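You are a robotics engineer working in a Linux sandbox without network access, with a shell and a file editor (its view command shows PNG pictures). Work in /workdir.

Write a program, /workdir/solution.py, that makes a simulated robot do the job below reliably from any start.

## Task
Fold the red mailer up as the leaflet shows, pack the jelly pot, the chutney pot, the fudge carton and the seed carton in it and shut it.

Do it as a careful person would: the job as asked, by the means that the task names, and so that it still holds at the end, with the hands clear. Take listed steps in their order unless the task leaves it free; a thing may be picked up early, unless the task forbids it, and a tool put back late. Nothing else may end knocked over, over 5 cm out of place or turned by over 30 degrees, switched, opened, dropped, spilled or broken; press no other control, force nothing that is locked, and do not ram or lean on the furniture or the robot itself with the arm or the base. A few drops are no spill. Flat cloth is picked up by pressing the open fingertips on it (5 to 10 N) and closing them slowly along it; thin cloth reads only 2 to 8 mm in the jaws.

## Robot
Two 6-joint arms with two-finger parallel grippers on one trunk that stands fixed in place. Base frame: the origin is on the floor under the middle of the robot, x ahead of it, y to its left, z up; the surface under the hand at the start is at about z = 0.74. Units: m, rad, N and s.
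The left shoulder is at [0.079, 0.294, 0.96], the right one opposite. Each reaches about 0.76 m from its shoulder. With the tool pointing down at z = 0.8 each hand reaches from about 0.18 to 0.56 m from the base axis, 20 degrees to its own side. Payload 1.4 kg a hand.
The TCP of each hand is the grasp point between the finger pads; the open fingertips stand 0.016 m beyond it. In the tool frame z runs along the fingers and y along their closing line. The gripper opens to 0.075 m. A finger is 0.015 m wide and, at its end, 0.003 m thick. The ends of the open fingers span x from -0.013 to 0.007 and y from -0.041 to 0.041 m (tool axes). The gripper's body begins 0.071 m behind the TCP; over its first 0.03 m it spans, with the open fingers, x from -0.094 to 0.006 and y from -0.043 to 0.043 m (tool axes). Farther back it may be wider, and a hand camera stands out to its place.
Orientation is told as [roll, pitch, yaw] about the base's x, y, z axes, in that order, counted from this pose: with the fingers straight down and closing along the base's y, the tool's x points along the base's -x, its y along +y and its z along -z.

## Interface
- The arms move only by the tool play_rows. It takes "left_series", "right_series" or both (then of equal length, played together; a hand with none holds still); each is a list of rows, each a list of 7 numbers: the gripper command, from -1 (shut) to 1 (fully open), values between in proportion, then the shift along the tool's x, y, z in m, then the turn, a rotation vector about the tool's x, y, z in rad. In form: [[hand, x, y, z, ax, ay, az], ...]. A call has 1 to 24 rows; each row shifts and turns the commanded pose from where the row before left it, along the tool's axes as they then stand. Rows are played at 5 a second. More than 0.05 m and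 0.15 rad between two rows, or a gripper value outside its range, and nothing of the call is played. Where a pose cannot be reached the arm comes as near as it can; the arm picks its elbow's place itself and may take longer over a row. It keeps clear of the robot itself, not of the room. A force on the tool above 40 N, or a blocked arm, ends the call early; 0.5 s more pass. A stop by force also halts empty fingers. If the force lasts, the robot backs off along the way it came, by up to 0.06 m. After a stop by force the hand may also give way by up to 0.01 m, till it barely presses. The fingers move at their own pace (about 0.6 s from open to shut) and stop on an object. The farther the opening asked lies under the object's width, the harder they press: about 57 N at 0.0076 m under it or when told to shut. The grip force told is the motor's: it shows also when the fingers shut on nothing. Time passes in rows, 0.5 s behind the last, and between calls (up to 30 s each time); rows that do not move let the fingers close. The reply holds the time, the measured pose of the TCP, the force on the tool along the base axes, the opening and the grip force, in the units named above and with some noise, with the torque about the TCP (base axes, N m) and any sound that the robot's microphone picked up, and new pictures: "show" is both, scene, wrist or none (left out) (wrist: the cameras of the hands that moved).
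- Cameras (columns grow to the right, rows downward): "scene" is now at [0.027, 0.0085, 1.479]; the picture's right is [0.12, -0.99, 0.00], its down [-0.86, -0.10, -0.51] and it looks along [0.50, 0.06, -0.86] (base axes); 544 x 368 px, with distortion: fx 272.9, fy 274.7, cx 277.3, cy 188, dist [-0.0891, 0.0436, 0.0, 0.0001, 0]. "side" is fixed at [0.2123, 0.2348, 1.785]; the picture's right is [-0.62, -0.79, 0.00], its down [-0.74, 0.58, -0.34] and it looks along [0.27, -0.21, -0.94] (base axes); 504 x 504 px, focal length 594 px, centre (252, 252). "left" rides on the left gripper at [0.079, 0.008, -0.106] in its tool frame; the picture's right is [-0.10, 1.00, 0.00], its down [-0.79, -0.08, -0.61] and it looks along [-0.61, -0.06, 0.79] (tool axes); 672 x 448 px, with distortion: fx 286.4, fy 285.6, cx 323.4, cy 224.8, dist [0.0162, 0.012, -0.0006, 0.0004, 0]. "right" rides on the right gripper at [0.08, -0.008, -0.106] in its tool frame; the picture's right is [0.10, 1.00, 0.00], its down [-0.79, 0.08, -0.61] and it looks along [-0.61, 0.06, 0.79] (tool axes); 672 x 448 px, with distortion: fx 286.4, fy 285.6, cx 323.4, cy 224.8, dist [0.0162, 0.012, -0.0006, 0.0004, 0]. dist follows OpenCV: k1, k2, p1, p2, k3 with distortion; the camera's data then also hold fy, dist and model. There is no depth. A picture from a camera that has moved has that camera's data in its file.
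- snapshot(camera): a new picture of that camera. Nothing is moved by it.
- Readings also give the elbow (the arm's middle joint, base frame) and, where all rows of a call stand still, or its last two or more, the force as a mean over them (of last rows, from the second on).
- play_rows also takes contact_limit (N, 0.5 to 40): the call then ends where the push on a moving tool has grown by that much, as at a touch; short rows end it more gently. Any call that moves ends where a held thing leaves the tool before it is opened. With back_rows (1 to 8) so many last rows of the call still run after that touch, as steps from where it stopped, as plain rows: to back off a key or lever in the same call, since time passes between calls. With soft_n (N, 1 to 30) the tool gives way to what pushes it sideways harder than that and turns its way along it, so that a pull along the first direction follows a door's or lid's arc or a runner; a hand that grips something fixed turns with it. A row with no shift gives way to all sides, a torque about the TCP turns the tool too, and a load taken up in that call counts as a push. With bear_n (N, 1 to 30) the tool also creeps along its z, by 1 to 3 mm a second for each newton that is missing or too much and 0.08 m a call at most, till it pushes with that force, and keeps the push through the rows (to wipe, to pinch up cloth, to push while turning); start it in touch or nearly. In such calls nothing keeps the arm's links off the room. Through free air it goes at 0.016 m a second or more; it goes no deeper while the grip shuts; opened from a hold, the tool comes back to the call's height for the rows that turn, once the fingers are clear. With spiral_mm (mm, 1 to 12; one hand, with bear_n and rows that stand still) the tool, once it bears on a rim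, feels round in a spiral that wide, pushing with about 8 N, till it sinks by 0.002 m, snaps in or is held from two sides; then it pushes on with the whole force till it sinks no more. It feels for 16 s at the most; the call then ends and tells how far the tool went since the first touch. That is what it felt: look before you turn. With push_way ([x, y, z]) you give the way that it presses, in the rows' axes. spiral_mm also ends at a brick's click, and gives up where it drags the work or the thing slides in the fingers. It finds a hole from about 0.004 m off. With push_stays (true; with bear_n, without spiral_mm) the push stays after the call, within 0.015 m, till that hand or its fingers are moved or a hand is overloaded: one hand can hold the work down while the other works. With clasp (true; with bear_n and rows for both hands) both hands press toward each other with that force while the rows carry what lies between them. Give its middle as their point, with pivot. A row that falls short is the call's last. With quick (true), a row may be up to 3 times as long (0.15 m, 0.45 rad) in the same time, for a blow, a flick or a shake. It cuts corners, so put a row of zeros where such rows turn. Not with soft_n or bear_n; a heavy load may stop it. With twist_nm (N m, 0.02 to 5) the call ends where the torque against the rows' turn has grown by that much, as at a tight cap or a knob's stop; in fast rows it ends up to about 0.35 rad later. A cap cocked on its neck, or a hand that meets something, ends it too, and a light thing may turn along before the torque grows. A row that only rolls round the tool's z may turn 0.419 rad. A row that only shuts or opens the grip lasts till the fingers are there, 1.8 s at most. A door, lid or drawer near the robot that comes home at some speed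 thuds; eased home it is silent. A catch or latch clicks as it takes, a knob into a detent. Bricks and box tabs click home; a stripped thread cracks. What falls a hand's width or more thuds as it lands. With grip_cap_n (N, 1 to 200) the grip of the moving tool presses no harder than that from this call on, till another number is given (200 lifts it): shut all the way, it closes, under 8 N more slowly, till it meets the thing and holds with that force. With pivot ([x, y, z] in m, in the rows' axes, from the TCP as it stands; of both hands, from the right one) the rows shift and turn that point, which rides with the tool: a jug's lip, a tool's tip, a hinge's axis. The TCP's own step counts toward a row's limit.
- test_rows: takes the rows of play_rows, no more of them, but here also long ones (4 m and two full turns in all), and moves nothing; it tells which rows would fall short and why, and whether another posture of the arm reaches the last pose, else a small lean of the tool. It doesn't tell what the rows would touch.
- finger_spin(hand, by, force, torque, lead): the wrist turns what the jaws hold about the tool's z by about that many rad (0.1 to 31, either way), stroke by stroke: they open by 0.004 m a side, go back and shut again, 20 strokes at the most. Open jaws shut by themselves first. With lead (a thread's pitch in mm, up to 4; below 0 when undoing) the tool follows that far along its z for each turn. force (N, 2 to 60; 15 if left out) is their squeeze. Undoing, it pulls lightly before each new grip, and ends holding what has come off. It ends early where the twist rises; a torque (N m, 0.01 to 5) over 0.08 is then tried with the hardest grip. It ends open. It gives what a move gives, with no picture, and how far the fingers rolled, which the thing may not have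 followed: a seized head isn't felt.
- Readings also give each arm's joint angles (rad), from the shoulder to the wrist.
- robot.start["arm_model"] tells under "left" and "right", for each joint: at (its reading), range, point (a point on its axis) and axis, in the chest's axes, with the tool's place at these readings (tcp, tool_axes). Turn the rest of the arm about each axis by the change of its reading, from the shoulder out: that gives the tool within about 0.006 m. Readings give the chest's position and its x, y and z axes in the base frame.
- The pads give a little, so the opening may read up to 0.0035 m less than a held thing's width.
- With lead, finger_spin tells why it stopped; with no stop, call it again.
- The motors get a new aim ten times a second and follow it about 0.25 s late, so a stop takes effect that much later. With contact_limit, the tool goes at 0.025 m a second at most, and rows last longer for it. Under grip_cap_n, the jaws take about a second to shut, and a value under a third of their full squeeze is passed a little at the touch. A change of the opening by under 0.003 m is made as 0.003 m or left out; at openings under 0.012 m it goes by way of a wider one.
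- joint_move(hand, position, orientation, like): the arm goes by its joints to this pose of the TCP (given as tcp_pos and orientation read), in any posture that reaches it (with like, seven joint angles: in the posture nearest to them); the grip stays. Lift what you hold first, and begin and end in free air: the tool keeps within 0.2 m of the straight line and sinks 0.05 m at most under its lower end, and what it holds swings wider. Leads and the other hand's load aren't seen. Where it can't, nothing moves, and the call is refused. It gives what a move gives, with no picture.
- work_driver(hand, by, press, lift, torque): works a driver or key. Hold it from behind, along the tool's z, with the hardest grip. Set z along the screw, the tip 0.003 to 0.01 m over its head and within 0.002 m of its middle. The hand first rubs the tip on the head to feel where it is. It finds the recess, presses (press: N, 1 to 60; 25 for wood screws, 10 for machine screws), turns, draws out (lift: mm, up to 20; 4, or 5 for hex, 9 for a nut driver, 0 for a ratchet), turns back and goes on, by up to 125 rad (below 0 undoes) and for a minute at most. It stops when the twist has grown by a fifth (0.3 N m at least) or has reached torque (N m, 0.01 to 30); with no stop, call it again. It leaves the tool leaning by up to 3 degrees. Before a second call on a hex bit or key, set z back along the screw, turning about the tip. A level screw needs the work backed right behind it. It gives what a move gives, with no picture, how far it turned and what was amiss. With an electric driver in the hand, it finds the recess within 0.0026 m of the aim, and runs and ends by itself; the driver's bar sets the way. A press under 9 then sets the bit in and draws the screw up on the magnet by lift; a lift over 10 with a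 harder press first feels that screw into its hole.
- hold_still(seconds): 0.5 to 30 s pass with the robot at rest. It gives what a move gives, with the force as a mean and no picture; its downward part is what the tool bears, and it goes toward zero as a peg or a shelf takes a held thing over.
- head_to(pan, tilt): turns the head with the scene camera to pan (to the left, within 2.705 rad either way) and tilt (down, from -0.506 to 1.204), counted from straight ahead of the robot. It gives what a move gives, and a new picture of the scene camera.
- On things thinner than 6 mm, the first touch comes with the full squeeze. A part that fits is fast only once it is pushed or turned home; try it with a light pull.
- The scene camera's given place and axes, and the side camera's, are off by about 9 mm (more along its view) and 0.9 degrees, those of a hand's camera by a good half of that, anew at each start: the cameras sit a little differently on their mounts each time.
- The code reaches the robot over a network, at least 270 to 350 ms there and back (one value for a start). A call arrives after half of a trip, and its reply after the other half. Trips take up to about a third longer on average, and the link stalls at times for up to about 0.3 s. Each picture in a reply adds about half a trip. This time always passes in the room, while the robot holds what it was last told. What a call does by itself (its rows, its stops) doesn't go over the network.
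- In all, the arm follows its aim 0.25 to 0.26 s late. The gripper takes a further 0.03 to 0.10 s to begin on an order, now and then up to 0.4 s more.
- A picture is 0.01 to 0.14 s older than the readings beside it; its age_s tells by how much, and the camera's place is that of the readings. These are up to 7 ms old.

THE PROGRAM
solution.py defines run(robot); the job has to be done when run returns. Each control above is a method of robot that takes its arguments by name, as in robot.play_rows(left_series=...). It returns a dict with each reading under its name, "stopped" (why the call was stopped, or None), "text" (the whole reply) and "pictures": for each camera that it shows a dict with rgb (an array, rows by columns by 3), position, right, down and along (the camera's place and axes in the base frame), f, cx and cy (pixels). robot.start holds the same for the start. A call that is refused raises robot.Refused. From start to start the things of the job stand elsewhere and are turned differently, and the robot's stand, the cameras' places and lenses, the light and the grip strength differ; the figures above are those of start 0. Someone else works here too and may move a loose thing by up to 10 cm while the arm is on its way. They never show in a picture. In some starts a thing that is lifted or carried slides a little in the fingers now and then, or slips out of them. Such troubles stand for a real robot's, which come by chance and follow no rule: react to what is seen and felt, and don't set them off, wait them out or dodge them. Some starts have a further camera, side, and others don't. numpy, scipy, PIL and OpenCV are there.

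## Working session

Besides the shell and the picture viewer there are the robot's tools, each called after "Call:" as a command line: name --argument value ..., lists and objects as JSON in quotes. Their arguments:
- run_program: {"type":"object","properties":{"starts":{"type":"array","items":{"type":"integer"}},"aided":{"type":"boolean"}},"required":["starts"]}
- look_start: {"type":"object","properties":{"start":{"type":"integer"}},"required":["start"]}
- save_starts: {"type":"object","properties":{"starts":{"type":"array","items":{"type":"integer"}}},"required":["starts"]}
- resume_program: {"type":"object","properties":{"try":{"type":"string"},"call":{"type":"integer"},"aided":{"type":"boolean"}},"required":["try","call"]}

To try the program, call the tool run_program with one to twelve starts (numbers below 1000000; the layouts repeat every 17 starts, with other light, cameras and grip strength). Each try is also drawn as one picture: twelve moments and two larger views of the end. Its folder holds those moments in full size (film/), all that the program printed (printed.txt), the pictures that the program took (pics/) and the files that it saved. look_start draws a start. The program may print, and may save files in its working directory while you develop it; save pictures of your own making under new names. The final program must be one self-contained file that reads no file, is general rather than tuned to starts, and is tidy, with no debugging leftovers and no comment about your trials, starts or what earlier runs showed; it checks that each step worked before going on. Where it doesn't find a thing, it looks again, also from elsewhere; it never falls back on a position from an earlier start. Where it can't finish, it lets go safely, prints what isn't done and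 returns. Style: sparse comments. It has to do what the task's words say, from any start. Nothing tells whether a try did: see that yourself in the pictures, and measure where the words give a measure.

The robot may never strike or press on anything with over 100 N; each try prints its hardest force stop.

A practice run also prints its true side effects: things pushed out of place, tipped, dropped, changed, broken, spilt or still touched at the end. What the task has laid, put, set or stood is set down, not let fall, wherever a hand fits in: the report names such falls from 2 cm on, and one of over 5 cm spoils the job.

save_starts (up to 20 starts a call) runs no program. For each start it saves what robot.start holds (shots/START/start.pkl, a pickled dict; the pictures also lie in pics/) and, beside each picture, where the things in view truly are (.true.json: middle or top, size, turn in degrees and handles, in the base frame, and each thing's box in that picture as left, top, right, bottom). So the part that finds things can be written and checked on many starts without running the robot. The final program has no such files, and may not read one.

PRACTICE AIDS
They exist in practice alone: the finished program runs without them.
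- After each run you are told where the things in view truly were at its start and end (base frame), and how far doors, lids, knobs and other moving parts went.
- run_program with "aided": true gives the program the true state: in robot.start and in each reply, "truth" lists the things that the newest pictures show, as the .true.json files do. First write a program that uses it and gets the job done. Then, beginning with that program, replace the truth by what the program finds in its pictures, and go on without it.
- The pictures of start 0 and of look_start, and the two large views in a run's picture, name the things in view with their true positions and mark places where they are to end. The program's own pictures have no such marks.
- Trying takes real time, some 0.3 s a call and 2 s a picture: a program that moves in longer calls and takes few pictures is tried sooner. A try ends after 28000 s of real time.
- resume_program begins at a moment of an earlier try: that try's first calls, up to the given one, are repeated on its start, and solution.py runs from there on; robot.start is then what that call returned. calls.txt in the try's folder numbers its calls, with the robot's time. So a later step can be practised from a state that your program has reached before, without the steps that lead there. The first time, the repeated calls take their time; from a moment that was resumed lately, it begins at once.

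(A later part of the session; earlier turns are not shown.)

Call:
run_program --starts '[231,232,233,234,235,236,237,238,239,240,241,242]' --aided true

```text
start 231: the program ran to its end; ended at 1474 s after 769 calls; force stops 0; side effects: none; picture: runs/073_start231/film.png
truly, at the start (base frame, m): red mailer middle [0.437, -0.013, 0.741], turned 50.0 degrees; jelly pot middle [0.406, 0.418, 0.756], turned 8.0 degrees; red mailer inside top [0.434, -0.01, 0.743], turned 50.0 degrees; chutney pot middle [0.604, 0.245, 0.756], turned -125.0 degrees; fudge carton middle [0.552, -0.2, 0.75], turned -102.0 degrees; seed carton middle [0.404, -0.371, 0.749], turned 85.0 degrees; red mailer lid middle [0.303, 0.099, 0.741], turned to -0.0 degrees (shut 90.0, open 0.0); red mailer left front ear middle [0.423, -0.165, 0.741], turned to -0.0 degrees (shut 90.0, open 0.0); red mailer left wall top middle [0.331, -0.14, 0.741], turned to 0.0 degrees (shut 90.0, open 0.0); red mailer left inner wall middle [0.311, -0.164, 0.741], turned to 0.0 degrees (shut 90.0, open 0.0); red mailer tuck flap middle [0.239, 0.152, 0.741], turned to -0.0 degrees (shut 90.0, open 0.0); red mailer left outer wall middle [0.352, -0.115, 0.741], turned to -0.0 degrees (shut 90.0, open 0.0); red mailer right lid wing middle [0.375, 0.187, 0.741], turned to 0.0 degrees (shut 90.0, open 0.0); red mailer back wall middle [0.369, 0.044, 0.741], turned to -0.0 degrees (shut 90.0, open 0.0); red mailer right back ear middle [0.451, 0.139, 0.741], turned to 0.0 degrees (shut 90.0, open 0.0); red mailer left lid wing middle [0.229, 0.013, 0.741], turned to 0.0 degrees (shut 90.0, open 0.0)
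truly, at the end (base frame, m): red mailer middle [0.415, 0.004, 0.741], turned -91.0 degrees; jelly pot middle [0.447, 0.053, 0.759], turned -11.0 degrees; red mailer inside top [0.419, 0.004, 0.743], turned -91.0 degrees; chutney pot middle [0.403, 0.055, 0.759], turned -120.0 degrees; fudge carton middle [0.416, 0.003, 0.753], turned 180.0 degrees; seed carton middle [0.413, -0.048, 0.752], turned -1.0 degrees
truly, parts that move: red mailer lid turns from 90 (shut) to 0 (open) degrees: -0 at the start, -33.3 to 91.2 on the way, 91.2 at the end; red mailer left front ear turns from 90 (shut) to 0 (open) degrees: -0 at the start, -27.9 to 166.3 on the way, 89.5 at the end; red mailer left wall top turns from 90 (shut) to 0 (open) degrees: 0 at the start, 0 to 98.3 on the way, 91.5 at the end; red mailer left inner wall turns from 90 (shut) to 0 (open) degrees: 0 at the start, 0 to 108.8 on the way, 87.8 at the end; red mailer tuck flap turns from 90 (shut) to 0 (open) degrees: -0 at the start, -2.3 to 116.4 on the way, 88.4 at the end; red mailer left outer wall turns from 90 (shut) to 0 (open) degrees: -0 at the start, -0 to 90.4 on the way, 89.5 at the end; red mailer right lid wing turns from 90 (shut) to 0 (open) degrees: 0 at the start, 0 to 171.3 on the way, 99 at the end; red mailer back wall turns from 90 (shut) to 0 (open) degrees: -0 at the start, -0 to 139.1 on the way, 91.1 at the end
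cal@1 room@58 drag@134 ends@148 ears@266 sideL@407 sideR@477 pack@537 flaps@647 shut@734 end@769 | again [65] wrong [467, 476, 483, 488, 493, 503, 571, 592, 651, 658, 677, 686, 692] t 1474 real 1873 front=89 back=91 lid=91 tuck=88 fearR=90 bearR=90 outerR=90 topR=93 innerR=86 wingR=99 fearL=90 bearL=90 outerL=90 topL=92 innerL=88 wingL=95

start 232: the program ran to its end; ended at 1434 s after 772 calls; force stops 0; side effects: none; picture: runs/073_start232/film.png
truly, at the start (base frame, m): red mailer middle [0.336, 0.114, 0.741], turned -88.0 degrees; jelly pot middle [0.248, 0.305, 0.756], turned -34.0 degrees; red mailer inside top [0.34, 0.114, 0.743], turned -88.0 degrees; chutney pot middle [0.571, 0.255, 0.756], turned -123.0 degrees; fudge carton middle [0.343, -0.198, 0.75], turned 40.0 degrees; seed carton middle [0.302, -0.301, 0.749], turned -172.0 degrees; red mailer left outer wall middle [0.331, 0.247, 0.741], turned to -0.0 degrees (shut 90.0, open 0.0); red mailer left wall top middle [0.33, 0.279, 0.741], turned to 0.0 degrees (shut 90.0, open 0.0); red mailer left front ear middle [0.244, 0.237, 0.741], turned to -0.0 degrees (shut 90.0, open 0.0); red mailer left inner wall middle [0.328, 0.311, 0.741], turned to 0.0 degrees (shut 90.0, open 0.0); red mailer left back ear middle [0.418, 0.244, 0.741], turned to 0.0 degrees (shut 90.0, open 0.0); red mailer right front ear middle [0.254, -0.015, 0.741], turned to -0.0 degrees (shut 90.0, open 0.0); red mailer front wall middle [0.248, 0.111, 0.741], turned to 0.0 degrees (shut 90.0, open 0.0); red mailer right wall top middle [0.342, -0.05, 0.741], turned to 0.0 degrees (shut 90.0, open 0.0); red mailer right outer wall middle [0.341, -0.018, 0.741], turned to -0.0 degrees (shut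 90.0, open 0.0); red mailer right inner wall middle [0.344, -0.082, 0.741], turned to 0.0 degrees (shut 90.0, open 0.0)
truly, at the end (base frame, m): red mailer middle [0.387, -0.013, 0.741], turned -89.0 degrees; jelly pot middle [0.414, 0.034, 0.759], turned -75.0 degrees; chutney pot middle [0.362, 0.034, 0.759], turned -125.0 degrees; fudge carton middle [0.388, -0.011, 0.753], turned 0.0 degrees; seed carton middle [0.382, -0.065, 0.752], turned -179.0 degrees
truly, parts that move: red mailer left outer wall turns from 90 (shut) to 0 (open) degrees: -0 at the start, -0 to 90.4 on the way, 89.5 at the end; red mailer left wall top turns from 90 (shut) to 0 (open) degrees: 0 at the start, 0 to 99.1 on the way, 92.2 at the end; red mailer left front ear turns from 90 (shut) to 0 (open) degrees: -0 at the start, -28 to 166.6 on the way, 89.5 at the end; red mailer left inner wall turns from 90 (shut) to 0 (open) degrees: 0 at the start, 0 to 109.2 on the way, 87.1 at the end; red mailer left back ear turns from 90 (shut) to 0 (open) degrees: 0 at the start, -7.9 to 150.5 on the way, 89.5 at the end; red mailer right front ear turns from 90 (shut) to 0 (open) degrees: -0 at the start, -28 to 167.3 on the way, 89.5 at the end; red mailer front wall turns from 90 (shut) to 0 (open) degrees: 0 at the start, 0 to 146.9 on the way, 89.2 at the end; red mailer right wall top turns from 90 (shut) to 0 (open) degrees: 0 at the start, 0 to 99.1 on the way, 93.1 at the end
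cal@1 room@58 drag@134 ends@164 ears@284 sideL@423 sideR@487 pack@540 flaps@647 shut@736 end@772 | again [572] wrong [] t 1434 real 1817 front=89 back=91 lid=91 tuck=88 fearR=90 bearR=90 outerR=90 topR=93 innerR=86 wingR=97 fearL=90 bearL=90 outerL=90 topL=92 innerL=87 wingL=96

start 233: the program ran to its end; ended at 1512 s after 788 calls; force stops 0; side effects: none; picture: runs/073_start233/film.png
truly, at the start (base frame, m): red mailer middle [0.317, 0.119, 0.741], turned -105.0 degrees; jelly pot middle [0.342, 0.572, 0.756], turned 47.0 degrees; red mailer inside top [0.321, 0.118, 0.743], turned -105.0 degrees; chutney pot middle [0.319, 0.477, 0.756], turned -28.0 degrees; fudge carton middle [0.293, -0.172, 0.75], turned -124.0 degrees; seed carton middle [0.414, -0.138, 0.749], turned -97.0 degrees; red mailer right outer wall middle [0.282, -0.009, 0.741], turned to -0.0 degrees (shut 90.0, open 0.0); red mailer right wall top middle [0.273, -0.04, 0.741], turned to 0.0 degrees (shut 90.0, open 0.0); red mailer right front ear middle [0.2, 0.02, 0.741], turned to -0.0 degrees (shut 90.0, open 0.0); red mailer right inner wall middle [0.265, -0.071, 0.741], turned to 0.0 degrees (shut 90.0, open 0.0); red mailer left inner wall middle [0.369, 0.308, 0.741], turned to 0.0 degrees (shut 90.0, open 0.0); red mailer right back ear middle [0.367, -0.026, 0.741], turned to 0.0 degrees (shut 90.0, open 0.0); red mailer front wall middle [0.232, 0.142, 0.741], turned to 0.0 degrees (shut 90.0, open 0.0); red mailer left wall top middle [0.361, 0.278, 0.741], turned to 0.0 degrees (shut 90.0, open 0.0); red mailer back wall middle [0.402, 0.095, 0.741], turned to -0.0 degrees (shut 90.0, open 0.0); red mailer left front ear middle [0.267, 0.263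, 0.741], turned to -0.0 degrees (shut 90.0, open 0.0)
truly, at the end (base frame, m): red mailer middle [0.385, -0.01, 0.741], turned -85.0 degrees; jelly pot middle [0.406, 0.042, 0.759], turned 16.0 degrees; red mailer inside top [0.389, -0.01, 0.743], turned -85.0 degrees; chutney pot middle [0.363, 0.039, 0.759], turned -71.0 degrees; fudge carton middle [0.389, -0.008, 0.753], turned -175.0 degrees; seed carton middle [0.388, -0.064, 0.752], turned -175.0 degrees; dolly peg middle [0.231, -0.916, 0.748], turned -92.0 degrees
truly, parts that move: red mailer right outer wall turns from 90 (shut) to 0 (open) degrees: -0 at the start, -0 to 90 on the way, 89.5 at the end; red mailer right wall top turns from 90 (shut) to 0 (open) degrees: 0 at the start, 0 to 98.9 on the way, 93.1 at the end; red mailer right front ear turns from 90 (shut) to 0 (open) degrees: -0 at the start, -23.7 to 168.4 on the way, 89.6 at the end; red mailer right inner wall turns from 90 (shut) to 0 (open) degrees: 0 at the start, 0 to 108 on the way, 86.2 at the end; red mailer left inner wall turns from 90 (shut) to 0 (open) degrees: 0 at the start, 0 to 109 on the way, 87.8 at the end; red mailer right back ear turns from 90 (shut) to 0 (open) degrees: 0 at the start, -7.9 to 150 on the way, 89.5 at the end; red mailer front wall turns from 90 (shut) to 0 (open) degrees: 0 at the start, -0.1 to 144.8 on the way, 89.1 at the end; red mailer left wall top turns from 90 (shut) to 0 (open) degrees: 0 at the start, -0.2 to 98.8 on the way, 91.5 at the end
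cal@1 room@59 drag@110 ends@129 ears@278 sideL@418 sideR@480 pack@535 flaps@662 shut@750 end@788 | again [63, 181, 570] wrong [] t 1512 real 2006 front=89 back=91 lid=91 tuck=89 fearR=90 bearR=90 outerR=90 topR=93 innerR=86 wingR=95 fearL=90 bearL=90 outerL=90 topL=92 innerL=88 wingL=96

start 234: the program ran to its end; ended at 1443 s after 763 calls; force stops 0; side effects: none; picture: runs/073_start234/film.png
truly, at the start (base frame, m): red mailer middle [0.439, -0.123, 0.741], turned -133.0 degrees; jelly pot middle [0.378, 0.131, 0.756], turned 4.0 degrees; red mailer inside top [0.442, -0.126, 0.743], turned -133.0 degrees; chutney pot middle [0.608, 0.267, 0.756], turned -154.0 degrees; fudge carton middle [0.437, -0.521, 0.75], turned -129.0 degrees; seed carton middle [0.508, -0.425, 0.749], turned 116.0 degrees; red mailer right wall top middle [0.327, -0.245, 0.741], turned to 0.0 degrees (shut 90.0, open 0.0); red mailer right inner wall middle [0.306, -0.268, 0.741], turned to 0.0 degrees (shut 90.0, open 0.0); red mailer right outer wall middle [0.349, -0.221, 0.741], turned to -0.0 degrees (shut 90.0, open 0.0); red mailer right front ear middle [0.29, -0.157, 0.741], turned to -0.0 degrees (shut 90.0, open 0.0); red mailer right back ear middle [0.417, -0.275, 0.741], turned to 0.0 degrees (shut 90.0, open 0.0); red mailer front wall middle [0.375, -0.064, 0.741], turned to 0.0 degrees (shut 90.0, open 0.0); red mailer right lid wing middle [0.491, -0.326, 0.741], turned to 0.0 degrees (shut 90.0, open 0.0); red mailer back wall middle [0.504, -0.183, 0.741], turned to -0.0 degrees (shut 90.0, open 0.0); red mailer lid middle [0.567, -0.242, 0.741], turned to -0.0 degrees (shut 90.0, open 0.0); red mailer left outer wall middle [0.529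, -0.026, 0.741], turned to -0.0 degrees (shut 90.0, open 0.0)
truly, at the end (base frame, m): red mailer middle [0.388, -0.007, 0.741], turned -90.0 degrees; jelly pot middle [0.418, 0.039, 0.759], turned 30.0 degrees; red mailer inside top [0.392, -0.007, 0.743], turned -90.0 degrees; chutney pot middle [0.374, 0.047, 0.759], turned -148.0 degrees; fudge carton middle [0.393, -0.009, 0.753], turned 0.0 degrees; seed carton middle [0.394, -0.06, 0.752], turned 180.0 degrees
truly, parts that move: red mailer right wall top turns from 90 (shut) to 0 (open) degrees: 0 at the start, 0 to 99 on the way, 89.7 at the end; red mailer right inner wall turns from 90 (shut) to 0 (open) degrees: 0 at the start, 0 to 108.5 on the way, 89.6 at the end; red mailer right outer wall turns from 90 (shut) to 0 (open) degrees: -0 at the start, -0 to 90.3 on the way, 89.5 at the end; red mailer right front ear turns from 90 (shut) to 0 (open) degrees: -0 at the start, -27.8 to 169.2 on the way, 89.5 at the end; red mailer right back ear turns from 90 (shut) to 0 (open) degrees: 0 at the start, -6.8 to 148.8 on the way, 89.5 at the end; red mailer front wall turns from 90 (shut) to 0 (open) degrees: 0 at the start, 0 to 146.3 on the way, 89.1 at the end; red mailer right lid wing turns from 90 (shut) to 0 (open) degrees: 0 at the start, 0 to 158.9 on the way, 93.6 at the end; red mailer back wall turns from 90 (shut) to 0 (open) degrees: -0 at the start, -0 to 139.3 on the way, 91.3 at the end
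cal@1 room@58 drag@115 ends@140 ears@258 sideL@398 sideR@467 pack@527 flaps@639 shut@728 end@763 | again [] wrong [457, 466, 473, 478, 485, 495, 515, 563, 585, 643, 650, 669, 678, 685] t 1442 real 1917 front=89 back=91 lid=91 tuck=88 fearR=90 bearR=90 outerR=90 topR=90 innerR=90 wingR=94 fearL=90 bearL=90 outerL=90 topL=92 innerL=88 wingL=97

start 235: the program ran to its end; ended at 1466 s after 774 calls; force stops 0; side effects: none; picture: runs/073_start235/film.png
truly, at the start (base frame, m): red mailer middle [0.342, 0.012, 0.741], turned -85.0 degrees; jelly pot middle [0.488, 0.517, 0.756], turned -53.0 degrees; red mailer inside top [0.346, 0.012, 0.743], turned -85.0 degrees; chutney pot middle [0.26, 0.367, 0.756], turned 62.0 degrees; fudge carton middle [0.232, -0.222, 0.75], turned 9.0 degrees; seed carton middle [0.521, -0.237, 0.749], turned 57.0 degrees; red mailer right front ear middle [0.266, -0.121, 0.741], turned to -0.0 degrees (shut 90.0, open 0.0); red mailer front wall middle [0.254, 0.004, 0.741], turned to 0.0 degrees (shut 90.0, open 0.0); red mailer right outer wall middle [0.353, -0.12, 0.741], turned to -0.0 degrees (shut 90.0, open 0.0); red mailer left inner wall middle [0.325, 0.208, 0.741], turned to 0.0 degrees (shut 90.0, open 0.0); red mailer right wall top middle [0.356, -0.153, 0.741], turned to 0.0 degrees (shut 90.0, open 0.0); red mailer left wall top middle [0.327, 0.176, 0.741], turned to 0.0 degrees (shut 90.0, open 0.0); red mailer left outer wall middle [0.33, 0.144, 0.741], turned to -0.0 degrees (shut 90.0, open 0.0); red mailer right inner wall middle [0.359, -0.184, 0.741], turned to 0.0 degrees (shut 90.0, open 0.0); red mailer left back ear middle [0.417, 0.145, 0.741], turned to 0.0 degrees (shut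 90.0, open 0.0); red mailer left front ear middle [0.244, 0.13, 0.741], turned to -0.0 degrees (shut 90.0, open 0.0)
truly, at the end (base frame, m): red mailer middle [0.392, -0.009, 0.741], turned -82.0 degrees; jelly pot middle [0.416, 0.04, 0.759], turned -70.0 degrees; red mailer inside top [0.396, -0.009, 0.743], turned -82.0 degrees; fudge carton middle [0.395, -0.007, 0.753], turned 6.0 degrees; seed carton middle [0.4, -0.062, 0.752], turned 8.0 degrees; dolly peg middle [0.281, -0.916, 0.748], turned -92.0 degrees
truly, parts that move: red mailer right front ear turns from 90 (shut) to 0 (open) degrees: -0 at the start, -30.8 to 170.1 on the way, 89.5 at the end; red mailer front wall turns from 90 (shut) to 0 (open) degrees: 0 at the start, 0 to 147.5 on the way, 89.2 at the end; red mailer right outer wall turns from 90 (shut) to 0 (open) degrees: -0 at the start, -0 to 90.4 on the way, 89.5 at the end; red mailer left inner wall turns from 90 (shut) to 0 (open) degrees: 0 at the start, 0 to 109.5 on the way, 87.8 at the end; red mailer right wall top turns from 90 (shut) to 0 (open) degrees: 0 at the start, 0 to 99 on the way, 93 at the end; red mailer left wall top turns from 90 (shut) to 0 (open) degrees: 0 at the start, -0.1 to 99.1 on the way, 91.5 at the end; red mailer left outer wall turns from 90 (shut) to 0 (open) degrees: -0 at the start, -0 to 90.4 on the way, 89.5 at the end; red mailer right inner wall turns from 90 (shut) to 0 (open) degrees: 0 at the start, 0 to 107.7 on the way, 86.2 at the end
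cal@1 room@58 drag@126 ends@145 ears@267 sideL@410 sideR@474 pack@535 flaps@648 shut@737 end@774 | again [99] wrong [] t 1466 real 1952 front=89 back=91 lid=91 tuck=88 fearR=90 bearR=90 outerR=90 topR=93 innerR=86 wingR=96 fearL=90 bearL=90 outerL=90 topL=92 innerL=88 wingL=97

start 236: the program ran to its end; ended at 1466 s after 783 calls; force stops 1, the hardest at 40 N; side effects: none; picture: runs/073_start236/film.png
truly, at the start (base frame, m): red mailer middle [0.394, -0.038, 0.741], turned -124.0 degrees; jelly pot middle [0.569, 0.276, 0.756], turned -89.0 degrees; red mailer inside top [0.398, -0.041, 0.743], turned -124.0 degrees; chutney pot middle [0.314, 0.293, 0.756], turned -172.0 degrees; fudge carton middle [0.368, -0.449, 0.75], turned 143.0 degrees; seed carton middle [0.373, -0.29, 0.749], turned -180.0 degrees; red mailer right wall top middle [0.302, -0.175, 0.741], turned to 0.0 degrees (shut 90.0, open 0.0); red mailer right inner wall middle [0.284, -0.201, 0.741], turned to 0.0 degrees (shut 90.0, open 0.0); red mailer right back ear middle [0.395, -0.191, 0.741], turned to 0.0 degrees (shut 90.0, open 0.0); red mailer right outer wall middle [0.32, -0.148, 0.741], turned to -0.0 degrees (shut 90.0, open 0.0); red mailer left front ear middle [0.393, 0.115, 0.741], turned to -0.0 degrees (shut 90.0, open 0.0); red mailer front wall middle [0.322, 0.011, 0.741], turned to 0.0 degrees (shut 90.0, open 0.0); red mailer right lid wing middle [0.476, -0.231, 0.741], turned to 0.0 degrees (shut 90.0, open 0.0); red mailer right front ear middle [0.252, -0.094, 0.741], turned to -0.0 degrees (shut 90.0, open 0.0); red mailer left outer wall middle [0.469, 0.071, 0.741], turned to -0.0 degrees (shut 90.0, open 0.0); red mailer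 left wall top middle [0.487, 0.098, 0.741], turned to 0.0 degrees (shut 90.0, open 0.0)
truly, at the end (base frame, m): red mailer middle [0.412, 0.016, 0.741], turned -86.0 degrees; jelly pot middle [0.442, 0.065, 0.759], turned -83.0 degrees; red mailer inside top [0.416, 0.016, 0.743], turned -86.0 degrees; chutney pot middle [0.394, 0.069, 0.759], turned -163.0 degrees; fudge carton middle [0.415, 0.015, 0.753], turned -177.0 degrees; seed carton middle [0.415, -0.038, 0.752], turned -177.0 degrees
truly, parts that move: red mailer right wall top turns from 90 (shut) to 0 (open) degrees: 0 at the start, -0.1 to 98.9 on the way, 93.1 at the end; red mailer right inner wall turns from 90 (shut) to 0 (open) degrees: 0 at the start, -0.1 to 105.1 on the way, 86.2 at the end; red mailer right back ear turns from 90 (shut) to 0 (open) degrees: 0 at the start, -6 to 149.3 on the way, 89.5 at the end; red mailer right outer wall turns from 90 (shut) to 0 (open) degrees: -0 at the start, -0 to 90.2 on the way, 89.5 at the end; red mailer left front ear turns from 90 (shut) to 0 (open) degrees: -0 at the start, -35.1 to 165.9 on the way, 89.5 at the end; red mailer front wall turns from 90 (shut) to 0 (open) degrees: 0 at the start, 0 to 148.5 on the way, 89.4 at the end; red mailer right lid wing turns from 90 (shut) to 0 (open) degrees: 0 at the start, 0 to 166.6 on the way, 96.1 at the end; red mailer right front ear turns from 90 (shut) to 0 (open) degrees: -0 at the start, -35.1 to 168.9 on the way, 89.5 at the end
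cal@1 room@58 drag@116 ends@130 ears@286 sideL@424 sideR@488 pack@549 flaps@657 shut@746 end@783 | again [194] wrong [] t 1466 real 1878 front=89 back=91 lid=92 tuck=88 fearR=90 bearR=90 outerR=90 topR=93 innerR=86 wingR=96 fearL=90 bearL=90 outerL=90 topL=92 innerL=87 wingL=98

start 237: the program ran to its end; ended at 1344 s after 722 calls; force stops 0; side effects: none; picture: runs/073_start237/film.png
truly, at the start (base frame, m): red mailer middle [0.3, -0.002, 0.741], turned -103.0 degrees; jelly pot middle [0.243, 0.371, 0.756], turned -172.0 degrees; red mailer inside top [0.304, -0.003, 0.743], turned -103.0 degrees; chutney pot middle [0.375, 0.451, 0.756], turned -66.0 degrees; fudge carton middle [0.273, -0.36, 0.75], turned 88.0 degrees; seed carton middle [0.381, -0.274, 0.749], turned 69.0 degrees; red mailer right outer wall middle [0.271, -0.131, 0.741], turned to -0.0 degrees (shut 90.0, open 0.0); red mailer right back ear middle [0.357, -0.144, 0.741], turned to 0.0 degrees (shut 90.0, open 0.0); red mailer right wall top middle [0.263, -0.163, 0.741], turned to 0.0 degrees (shut 90.0, open 0.0); red mailer right inner wall middle [0.256, -0.194, 0.741], turned to 0.0 degrees (shut 90.0, open 0.0); red mailer left inner wall middle [0.343, 0.19, 0.741], turned to 0.0 degrees (shut 90.0, open 0.0); red mailer back wall middle [0.386, -0.021, 0.741], turned to -0.0 degrees (shut 90.0, open 0.0); red mailer left wall top middle [0.336, 0.159, 0.741], turned to 0.0 degrees (shut 90.0, open 0.0); red mailer right front ear middle [0.187, -0.106, 0.741], turned to -0.0 degrees (shut 90.0, open 0.0); red mailer right lid wing middle [0.446, -0.151, 0.741], turned to 0.0 degrees (shut 90.0, open 0.0); red mailer left outer wall middle [0.329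, 0.127, 0.741], turned to -0.0 degrees (shut 90.0, open 0.0)
truly, at the end (base frame, m): red mailer middle [0.38, -0.016, 0.741], turned -82.0 degrees; jelly pot middle [0.406, 0.036, 0.759], turned 180.0 degrees; red mailer inside top [0.384, -0.015, 0.743], turned -82.0 degrees; chutney pot middle [0.36, 0.034, 0.759], turned -82.0 degrees; fudge carton middle [0.388, -0.013, 0.753], turned -174.0 degrees; dolly peg middle [0.281, -0.916, 0.748], turned -92.0 degrees
truly, parts that move: red mailer right outer wall turns from 90 (shut) to 0 (open) degrees: -0 at the start, -0 to 90.3 on the way, 89.5 at the end; red mailer right back ear turns from 90 (shut) to 0 (open) degrees: 0 at the start, -6.8 to 150.3 on the way, 89.5 at the end; red mailer right wall top turns from 90 (shut) to 0 (open) degrees: 0 at the start, 0 to 99.1 on the way, 93.2 at the end; red mailer right inner wall turns from 90 (shut) to 0 (open) degrees: 0 at the start, 0 to 109.1 on the way, 86.1 at the end; red mailer left inner wall turns from 90 (shut) to 0 (open) degrees: 0 at the start, 0 to 109.7 on the way, 87.3 at the end; red mailer back wall turns from 90 (shut) to 0 (open) degrees: -0 at the start, -0.1 to 139.1 on the way, 91.3 at the end; red mailer left wall top turns from 90 (shut) to 0 (open) degrees: 0 at the start, 0 to 99 on the way, 92 at the end; red mailer right front ear turns from 90 (shut) to 0 (open) degrees: -0 at the start, -27 to 169.6 on the way, 89.5 at the end
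cal@1 room@58 drag@111 ends@131 ears@252 sideL@393 sideR@455 pack@507 flaps@599 shut@684 end@722 | again [] wrong [] t 1343 real 1758 front=89 back=91 lid=91 tuck=89 fearR=90 bearR=90 outerR=90 topR=93 innerR=86 wingR=97 fearL=90 bearL=90 outerL=90 topL=92 innerL=87 wingL=96

start 238: the program ran to its end; ended at 1533 s after 812 calls; force stops 0; side effects: none; picture: runs/073_start238/film.png
truly, at the start (base frame, m): red mailer middle [0.458, 0.014, 0.741], turned 86.0 degrees; jelly pot middle [0.567, 0.356, 0.756], turned -75.0 degrees; red mailer inside top [0.454, 0.014, 0.743], turned 86.0 degrees; chutney pot middle [0.376, 0.307, 0.756], turned 141.0 degrees; fudge carton middle [0.553, -0.221, 0.75], turned -166.0 degrees; seed carton middle [0.343, -0.291, 0.749], turned -130.0 degrees; red mailer right lid wing middle [0.291, 0.14, 0.741], turned to 0.0 degrees (shut 90.0, open 0.0); red mailer right back ear middle [0.381, 0.146, 0.741], turned to 0.0 degrees (shut 90.0, open 0.0); red mailer lid middle [0.284, 0.027, 0.741], turned to -0.0 degrees (shut 90.0, open 0.0); red mailer left lid wing middle [0.274, -0.086, 0.741], turned to 0.0 degrees (shut 90.0, open 0.0); red mailer left back ear middle [0.361, -0.105, 0.741], turned to 0.0 degrees (shut 90.0, open 0.0); red mailer back wall middle [0.37, 0.02, 0.741], turned to -0.0 degrees (shut 90.0, open 0.0); red mailer tuck flap middle [0.201, 0.033, 0.741], turned to -0.0 degrees (shut 90.0, open 0.0); red mailer right outer wall middle [0.468, 0.146, 0.741], turned to -0.0 degrees (shut 90.0, open 0.0); red mailer right wall top middle [0.47, 0.178, 0.741], turned to 0.0 degrees (shut 90.0, open 0.0); red mailer left outer wall middle [0.447, -0.118, 0.741], turned to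 -0.0 degrees (shut 90.0, open 0.0)
truly, at the end (base frame, m): red mailer middle [0.395, -0.008, 0.741], turned -85.0 degrees; jelly pot middle [0.426, 0.039, 0.759], turned -75.0 degrees; red mailer inside top [0.399, -0.007, 0.743], turned -85.0 degrees; chutney pot middle [0.377, 0.043, 0.759], turned 152.0 degrees; fudge carton middle [0.403, -0.009, 0.753], turned -175.0 degrees; seed carton middle [0.4, -0.063, 0.752], turned -173.0 degrees
truly, parts that move: red mailer right lid wing turns from 90 (shut) to 0 (open) degrees: 0 at the start, 0 to 162.9 on the way, 95.8 at the end; red mailer right back ear turns from 90 (shut) to 0 (open) degrees: 0 at the start, -6.4 to 152.5 on the way, 89.5 at the end; red mailer lid turns from 90 (shut) to 0 (open) degrees: -0 at the start, -38.5 to 91 on the way, 91 at the end; red mailer left lid wing turns from 90 (shut) to 0 (open) degrees: 0 at the start, 0 to 154.7 on the way, 91.2 at the end; red mailer left back ear turns from 90 (shut) to 0 (open) degrees: 0 at the start, -6.4 to 150.3 on the way, 89.5 at the end; red mailer back wall turns from 90 (shut) to 0 (open) degrees: -0 at the start, -0.1 to 138.7 on the way, 91.3 at the end; red mailer tuck flap turns from 90 (shut) to 0 (open) degrees: -0 at the start, -2.6 to 133.2 on the way, 88.5 at the end; red mailer right outer wall turns from 90 (shut) to 0 (open) degrees: -0 at the start, -0 to 90.2 on the way, 89.5 at the end
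cal@1 room@58 drag@147 ends@171 ears@294 sideL@435 sideR@498 pack@559 flaps@691 shut@775 end@812 | again [119, 617] wrong [] t 1533 real 1974 front=89 back=91 lid=91 tuck=88 fearR=90 bearR=90 outerR=90 topR=93 innerR=86 wingR=96 fearL=90 bearL=90 outerL=90 topL=92 innerL=87 wingL=91

start 239: the program ran to its end; ended at 1689 s after 890 calls; force stops 0; side effects: none; picture: runs/073_start239/film.png
truly, at the start (base frame, m): red mailer middle [0.372, 0.095, 0.741], turned -82.0 degrees; jelly pot middle [0.335, 0.402, 0.756], turned 21.0 degrees; red mailer inside top [0.375, 0.096, 0.743], turned -82.0 degrees; chutney pot middle [0.583, 0.347, 0.756], turned 109.0 degrees; fudge carton middle [0.352, -0.206, 0.75], turned -67.0 degrees; seed carton middle [0.467, -0.273, 0.749], turned -97.0 degrees; red mailer right front ear middle [0.304, -0.042, 0.741], turned to -0.0 degrees (shut 90.0, open 0.0); red mailer left wall top middle [0.348, 0.258, 0.741], turned to 0.0 degrees (shut 90.0, open 0.0); red mailer left outer wall middle [0.352, 0.226, 0.741], turned to -0.0 degrees (shut 90.0, open 0.0); red mailer right outer wall middle [0.391, -0.036, 0.741], turned to -0.0 degrees (shut 90.0, open 0.0); red mailer left front ear middle [0.267, 0.207, 0.741], turned to -0.0 degrees (shut 90.0, open 0.0); red mailer left inner wall middle [0.343, 0.29, 0.741], turned to 0.0 degrees (shut 90.0, open 0.0); red mailer front wall middle [0.285, 0.082, 0.741], turned to 0.0 degrees (shut 90.0, open 0.0); red mailer right wall top middle [0.395, -0.068, 0.741], turned to 0.0 degrees (shut 90.0, open 0.0); red mailer right inner wall middle [0.4, -0.099, 0.741], turned to 0.0 degrees (shut 90.0, open 0.0); red mailer left back ear middle [0.439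, 0.232, 0.741], turned to 0.0 degrees (shut 90.0, open 0.0)
truly, at the end (base frame, m): red mailer middle [0.389, -0.007, 0.741], turned -85.0 degrees; chutney pot middle [0.364, 0.042, 0.759], turned 109.0 degrees; fudge carton middle [0.395, -0.003, 0.753], turned 5.0 degrees; seed carton middle [0.395, -0.059, 0.752], turned -175.0 degrees
truly, parts that move: red mailer right front ear turns from 90 (shut) to 0 (open) degrees: -0 at the start, -29.3 to 169.8 on the way, 89.5 at the end; red mailer left wall top turns from 90 (shut) to 0 (open) degrees: 0 at the start, 0 to 94.8 on the way, 91.8 at the end; red mailer left outer wall turns from 90 (shut) to 0 (open) degrees: -0 at the start, -0 to 90.4 on the way, 89.5 at the end; red mailer right outer wall turns from 90 (shut) to 0 (open) degrees: -0 at the start, -0 to 90 on the way, 89.5 at the end; red mailer left front ear turns from 90 (shut) to 0 (open) degrees: -0 at the start, -29.3 to 168.5 on the way, 89.5 at the end; red mailer left inner wall turns from 90 (shut) to 0 (open) degrees: 0 at the start, 0 to 107.7 on the way, 87.5 at the end; red mailer front wall turns from 90 (shut) to 0 (open) degrees: 0 at the start, 0 to 147.2 on the way, 89.2 at the end; red mailer right wall top turns from 90 (shut) to 0 (open) degrees: 0 at the start, 0 to 98.7 on the way, 93 at the end
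cal@1 room@58 drag@146 ends@166 ears@290 sideL@432 sideR@572 pack@635 flaps@747 shut@852 end@890 | again [81, 455, 489, 507] wrong [454, 469, 485, 502, 562, 571, 578, 583, 590, 600, 621, 625, 634, 671, 692, 768, 775, 794, 803, 809] t 1689 real 2063 front=89 back=91 lid=91 tuck=88 fearR=90 bearR=90 outerR=90 topR=93 innerR=86 wingR=94 fearL=90 bearL=90 outerL=90 topL=92 innerL=88 wingL=93

start 240: the program ran to its end; ended at 1441 s after 748 calls; force stops 0; side effects: none; picture: runs/073_start240/film.png
truly, at the start (base frame, m): red mailer middle [0.421, 0.091, 0.741], turned -121.0 degrees; jelly pot middle [0.417, 0.463, 0.756], turned -19.0 degrees; red mailer inside top [0.424, 0.089, 0.743], turned -121.0 degrees; chutney pot middle [0.453, 0.342, 0.756], turned 159.0 degrees; fudge carton middle [0.355, -0.297, 0.75], turned 103.0 degrees; seed carton middle [0.461, -0.35, 0.749], turned 33.0 degrees; red mailer right inner wall middle [0.319, -0.077, 0.741], turned to 0.0 degrees (shut 90.0, open 0.0); red mailer front wall middle [0.345, 0.136, 0.741], turned to 0.0 degrees (shut 90.0, open 0.0); red mailer right wall top middle [0.335, -0.05, 0.741], turned to 0.0 degrees (shut 90.0, open 0.0); red mailer left front ear middle [0.411, 0.244, 0.741], turned to -0.0 degrees (shut 90.0, open 0.0); red mailer right outer wall middle [0.352, -0.023, 0.741], turned to -0.0 degrees (shut 90.0, open 0.0); red mailer right back ear middle [0.43, -0.062, 0.741], turned to 0.0 degrees (shut 90.0, open 0.0); red mailer left outer wall middle [0.489, 0.204, 0.741], turned to -0.0 degrees (shut 90.0, open 0.0); red mailer right front ear middle [0.281, 0.028, 0.741], turned to -0.0 degrees (shut 90.0, open 0.0); red mailer left wall top middle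 [0.506, 0.232, 0.741], turned to 0.0 degrees (shut 90.0, open 0.0); red mailer left inner wall middle [0.522, 0.259, 0.741], turned to 0.0 degrees (shut 90.0, open 0.0)
truly, at the end (base frame, m): red mailer middle [0.415, 0.003, 0.741], turned -88.0 degrees; jelly pot middle [0.447, 0.044, 0.759], turned -45.0 degrees; fudge carton middle [0.414, 0.003, 0.753], turned -179.0 degrees; seed carton middle [0.415, -0.05, 0.752], turned 1.0 degrees
truly, parts that move: red mailer right inner wall turns from 90 (shut) to 0 (open) degrees: 0 at the start, 0 to 109.4 on the way, 86.8 at the end; red mailer front wall turns from 90 (shut) to 0 (open) degrees: 0 at the start, 0 to 146.7 on the way, 89.2 at the end; red mailer right wall top turns from 90 (shut) to 0 (open) degrees: 0 at the start, 0 to 99.1 on the way, 92.4 at the end; red mailer left front ear turns from 90 (shut) to 0 (open) degrees: -0 at the start, -27.9 to 166.9 on the way, 89.5 at the end; red mailer right outer wall turns from 90 (shut) to 0 (open) degrees: -0 at the start, -0 to 90.4 on the way, 89.5 at the end; red mailer right back ear turns from 90 (shut) to 0 (open) degrees: 0 at the start, -6.8 to 151.3 on the way, 89.5 at the end; red mailer left outer wall turns from 90 (shut) to 0 (open) degrees: -0 at the start, -0 to 90.4 on the way, 89.5 at the end; red mailer right front ear turns from 90 (shut) to 0 (open) degrees: -0 at the start, -27.9 to 167.1 on the way, 89.5 at the end
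cal@1 room@58 drag@115 ends@129 ears@248 sideL@388 sideR@453 pack@512 flaps@625 shut@710 end@748 | again [] wrong [443, 452, 459, 464, 470, 480, 500, 545, 569, 629, 636, 653, 662, 668] t 1441 real 1864 front=89 back=91 lid=91 tuck=88 fearR=90 bearR=90 outerR=90 topR=92 innerR=87 wingR=100 fearL=90 bearL=90 outerL=90 topL=87 innerL=92 wingL=97

start 241: the program ran to its end; ended at 1393 s after 756 calls; force stops 0; side effects: none; picture: runs/073_start241/film.png
truly, at the start (base frame, m): red mailer middle [0.35, -0.067, 0.741], turned 8.0 degrees; jelly pot middle [0.228, 0.238, 0.756], turned -139.0 degrees; red mailer inside top [0.35, -0.063, 0.743], turned 8.0 degrees; chutney pot middle [0.332, 0.264, 0.756], turned 80.0 degrees; fudge carton middle [0.351, -0.333, 0.75], turned -131.0 degrees; seed carton middle [0.438, -0.341, 0.749], turned -140.0 degrees; red mailer lid middle [0.325, 0.106, 0.741], turned to -0.0 degrees (shut 90.0, open 0.0); red mailer tuck flap middle [0.314, 0.188, 0.741], turned to -0.0 degrees (shut 90.0, open 0.0); red mailer back wall middle [0.338, 0.02, 0.741], turned to -0.0 degrees (shut 90.0, open 0.0); red mailer left lid wing middle [0.213, 0.091, 0.741], turned to 0.0 degrees (shut 90.0, open 0.0); red mailer right lid wing middle [0.438, 0.123, 0.741], turned to 0.0 degrees (shut 90.0, open 0.0); red mailer left back ear middle [0.213, 0.001, 0.741], turned to 0.0 degrees (shut 90.0, open 0.0); red mailer right back ear middle [0.463, 0.037, 0.741], turned to 0.0 degrees (shut 90.0, open 0.0); red mailer left front ear middle [0.238, -0.17, 0.741], turned to -0.0 degrees (shut 90.0, open 0.0); red mailer front wall middle [0.363, -0.154, 0.741], turned to 0.0 degrees (shut 90.0, open 0.0); red mailer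 left outer wall middle [0.219, -0.086, 0.741], turned to -0.0 degrees (shut 90.0, open 0.0)
truly, at the end (base frame, m): red mailer middle [0.394, -0.008, 0.741], turned -86.0 degrees; jelly pot middle [0.424, 0.042, 0.759], turned 173.0 degrees; red mailer inside top [0.398, -0.007, 0.743], turned -86.0 degrees; chutney pot middle [0.374, 0.048, 0.759], turned 93.0 degrees; fudge carton middle [0.398, -0.004, 0.753], turned -177.0 degrees; seed carton middle [0.405, -0.056, 0.752], turned -176.0 degrees
truly, parts that move: red mailer lid turns from 90 (shut) to 0 (open) degrees: -0 at the start, -38.1 to 91 on the way, 91 at the end; red mailer tuck flap turns from 90 (shut) to 0 (open) degrees: -0 at the start, -2.6 to 134 on the way, 88.6 at the end; red mailer back wall turns from 90 (shut) to 0 (open) degrees: -0 at the start, -0.1 to 139.6 on the way, 91.3 at the end; red mailer left lid wing turns from 90 (shut) to 0 (open) degrees: 0 at the start, 0 to 162.3 on the way, 95.3 at the end; red mailer right lid wing turns from 90 (shut) to 0 (open) degrees: 0 at the start, 0 to 165.6 on the way, 96.6 at the end; red mailer left back ear turns from 90 (shut) to 0 (open) degrees: 0 at the start, -7.4 to 150.3 on the way, 89.5 at the end; red mailer right back ear turns from 90 (shut) to 0 (open) degrees: 0 at the start, -7.4 to 151.7 on the way, 89.5 at the end; red mailer left front ear turns from 90 (shut) to 0 (open) degrees: -0 at the start, -30.1 to 167 on the way, 89.5 at the end
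cal@1 room@58 drag@133 ends@145 ears@264 sideL@399 sideR@465 pack@523 flaps@632 shut@718 end@756 | again [] wrong [471] t 1393 real 1807 front=89 back=91 lid=91 tuck=89 fearR=90 bearR=90 outerR=90 topR=93 innerR=86 wingR=97 fearL=90 bearL=90 outerL=90 topL=92 innerL=87 wingL=95

start 242: the program ran to its end; ended at 1466 s after 795 calls; force stops 0; side effects: none; picture: runs/073_start242/film.png
truly, at the start (base frame, m): red mailer middle [0.489, 0.062, 0.741], turned -40.0 degrees; jelly pot middle [0.388, 0.514, 0.756], turned -126.0 degrees; red mailer inside top [0.492, 0.065, 0.743], turned -40.0 degrees; chutney pot middle [0.501, 0.368, 0.756], turned -58.0 degrees; fudge carton middle [0.686, -0.193, 0.75], turned 161.0 degrees; seed carton middle [0.458, -0.266, 0.749], turned 65.0 degrees; red mailer front wall middle [0.432, -0.006, 0.741], turned to 0.0 degrees (shut 90.0, open 0.0); red mailer left inner wall middle [0.338, 0.188, 0.741], turned to 0.0 degrees (shut 90.0, open 0.0); red mailer left front ear middle [0.337, 0.076, 0.741], turned to -0.0 degrees (shut 90.0, open 0.0); red mailer left wall top middle [0.363, 0.168, 0.741], turned to 0.0 degrees (shut 90.0, open 0.0); red mailer left outer wall middle [0.388, 0.147, 0.741], turned to -0.0 degrees (shut 90.0, open 0.0); red mailer right front ear middle [0.53, -0.086, 0.741], turned to -0.0 degrees (shut 90.0, open 0.0); red mailer left back ear middle [0.448, 0.209, 0.741], turned to 0.0 degrees (shut 90.0, open 0.0); red mailer right outer wall middle [0.59, -0.024, 0.741], turned to -0.0 degrees (shut 90.0, open 0.0); red mailer left lid wing middle [0.515, 0.269, 0.741], turned to 0.0 degrees (shut 90.0, open 0.0); red mailer right wall top middle [0.615, -0.045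, 0.741], turned to 0.0 degrees (shut 90.0, open 0.0)
truly, at the end (base frame, m): red mailer middle [0.398, -0.005, 0.741], turned -85.0 degrees; jelly pot middle [0.426, 0.042, 0.759], turned -155.0 degrees; red mailer inside top [0.402, -0.005, 0.743], turned -85.0 degrees; chutney pot middle [0.381, 0.049, 0.759], turned -60.0 degrees; fudge carton middle [0.405, -0.004, 0.753], turned -177.0 degrees; seed carton middle [0.406, -0.056, 0.752], turned 3.0 degrees
truly, parts that move: red mailer front wall turns from 90 (shut) to 0 (open) degrees: 0 at the start, 0 to 145.7 on the way, 89.2 at the end; red mailer left inner wall turns from 90 (shut) to 0 (open) degrees: 0 at the start, 0 to 109.2 on the way, 87.3 at the end; red mailer left front ear turns from 90 (shut) to 0 (open) degrees: -0 at the start, -26.1 to 169.3 on the way, 89.5 at the end; red mailer left wall top turns from 90 (shut) to 0 (open) degrees: 0 at the start, 0 to 94.8 on the way, 92 at the end; red mailer left outer wall turns from 90 (shut) to 0 (open) degrees: -0 at the start, -1 to 90.4 on the way, 89.5 at the end; red mailer right front ear turns from 90 (shut) to 0 (open) degrees: -0 at the start, -26.1 to 167.5 on the way, 89.5 at the end; red mailer left back ear turns from 90 (shut) to 0 (open) degrees: 0 at the start, -7.1 to 148.7 on the way, 89.5 at the end; red mailer right outer wall turns from 90 (shut) to 0 (open) degrees: -0 at the start, -0 to 90.3 on the way, 89.5 at the end
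cal@1 room@58 drag@120 ends@150 ears@273 sideL@416 sideR@496 pack@555 flaps@670 shut@759 end@795 | again [] wrong [438, 448, 452, 471, 475, 482, 486, 495, 502, 507, 514, 524, 543, 593, 616, 674, 681, 700, 709, 716] t 1466 real 1897 front=89 back=91 lid=91 tuck=88 fearR=90 bearR=90 outerR=90 topR=91 innerR=88 wingR=95 fearL=90 bearL=90 outerL=90 topL=92 innerL=87 wingL=93
```

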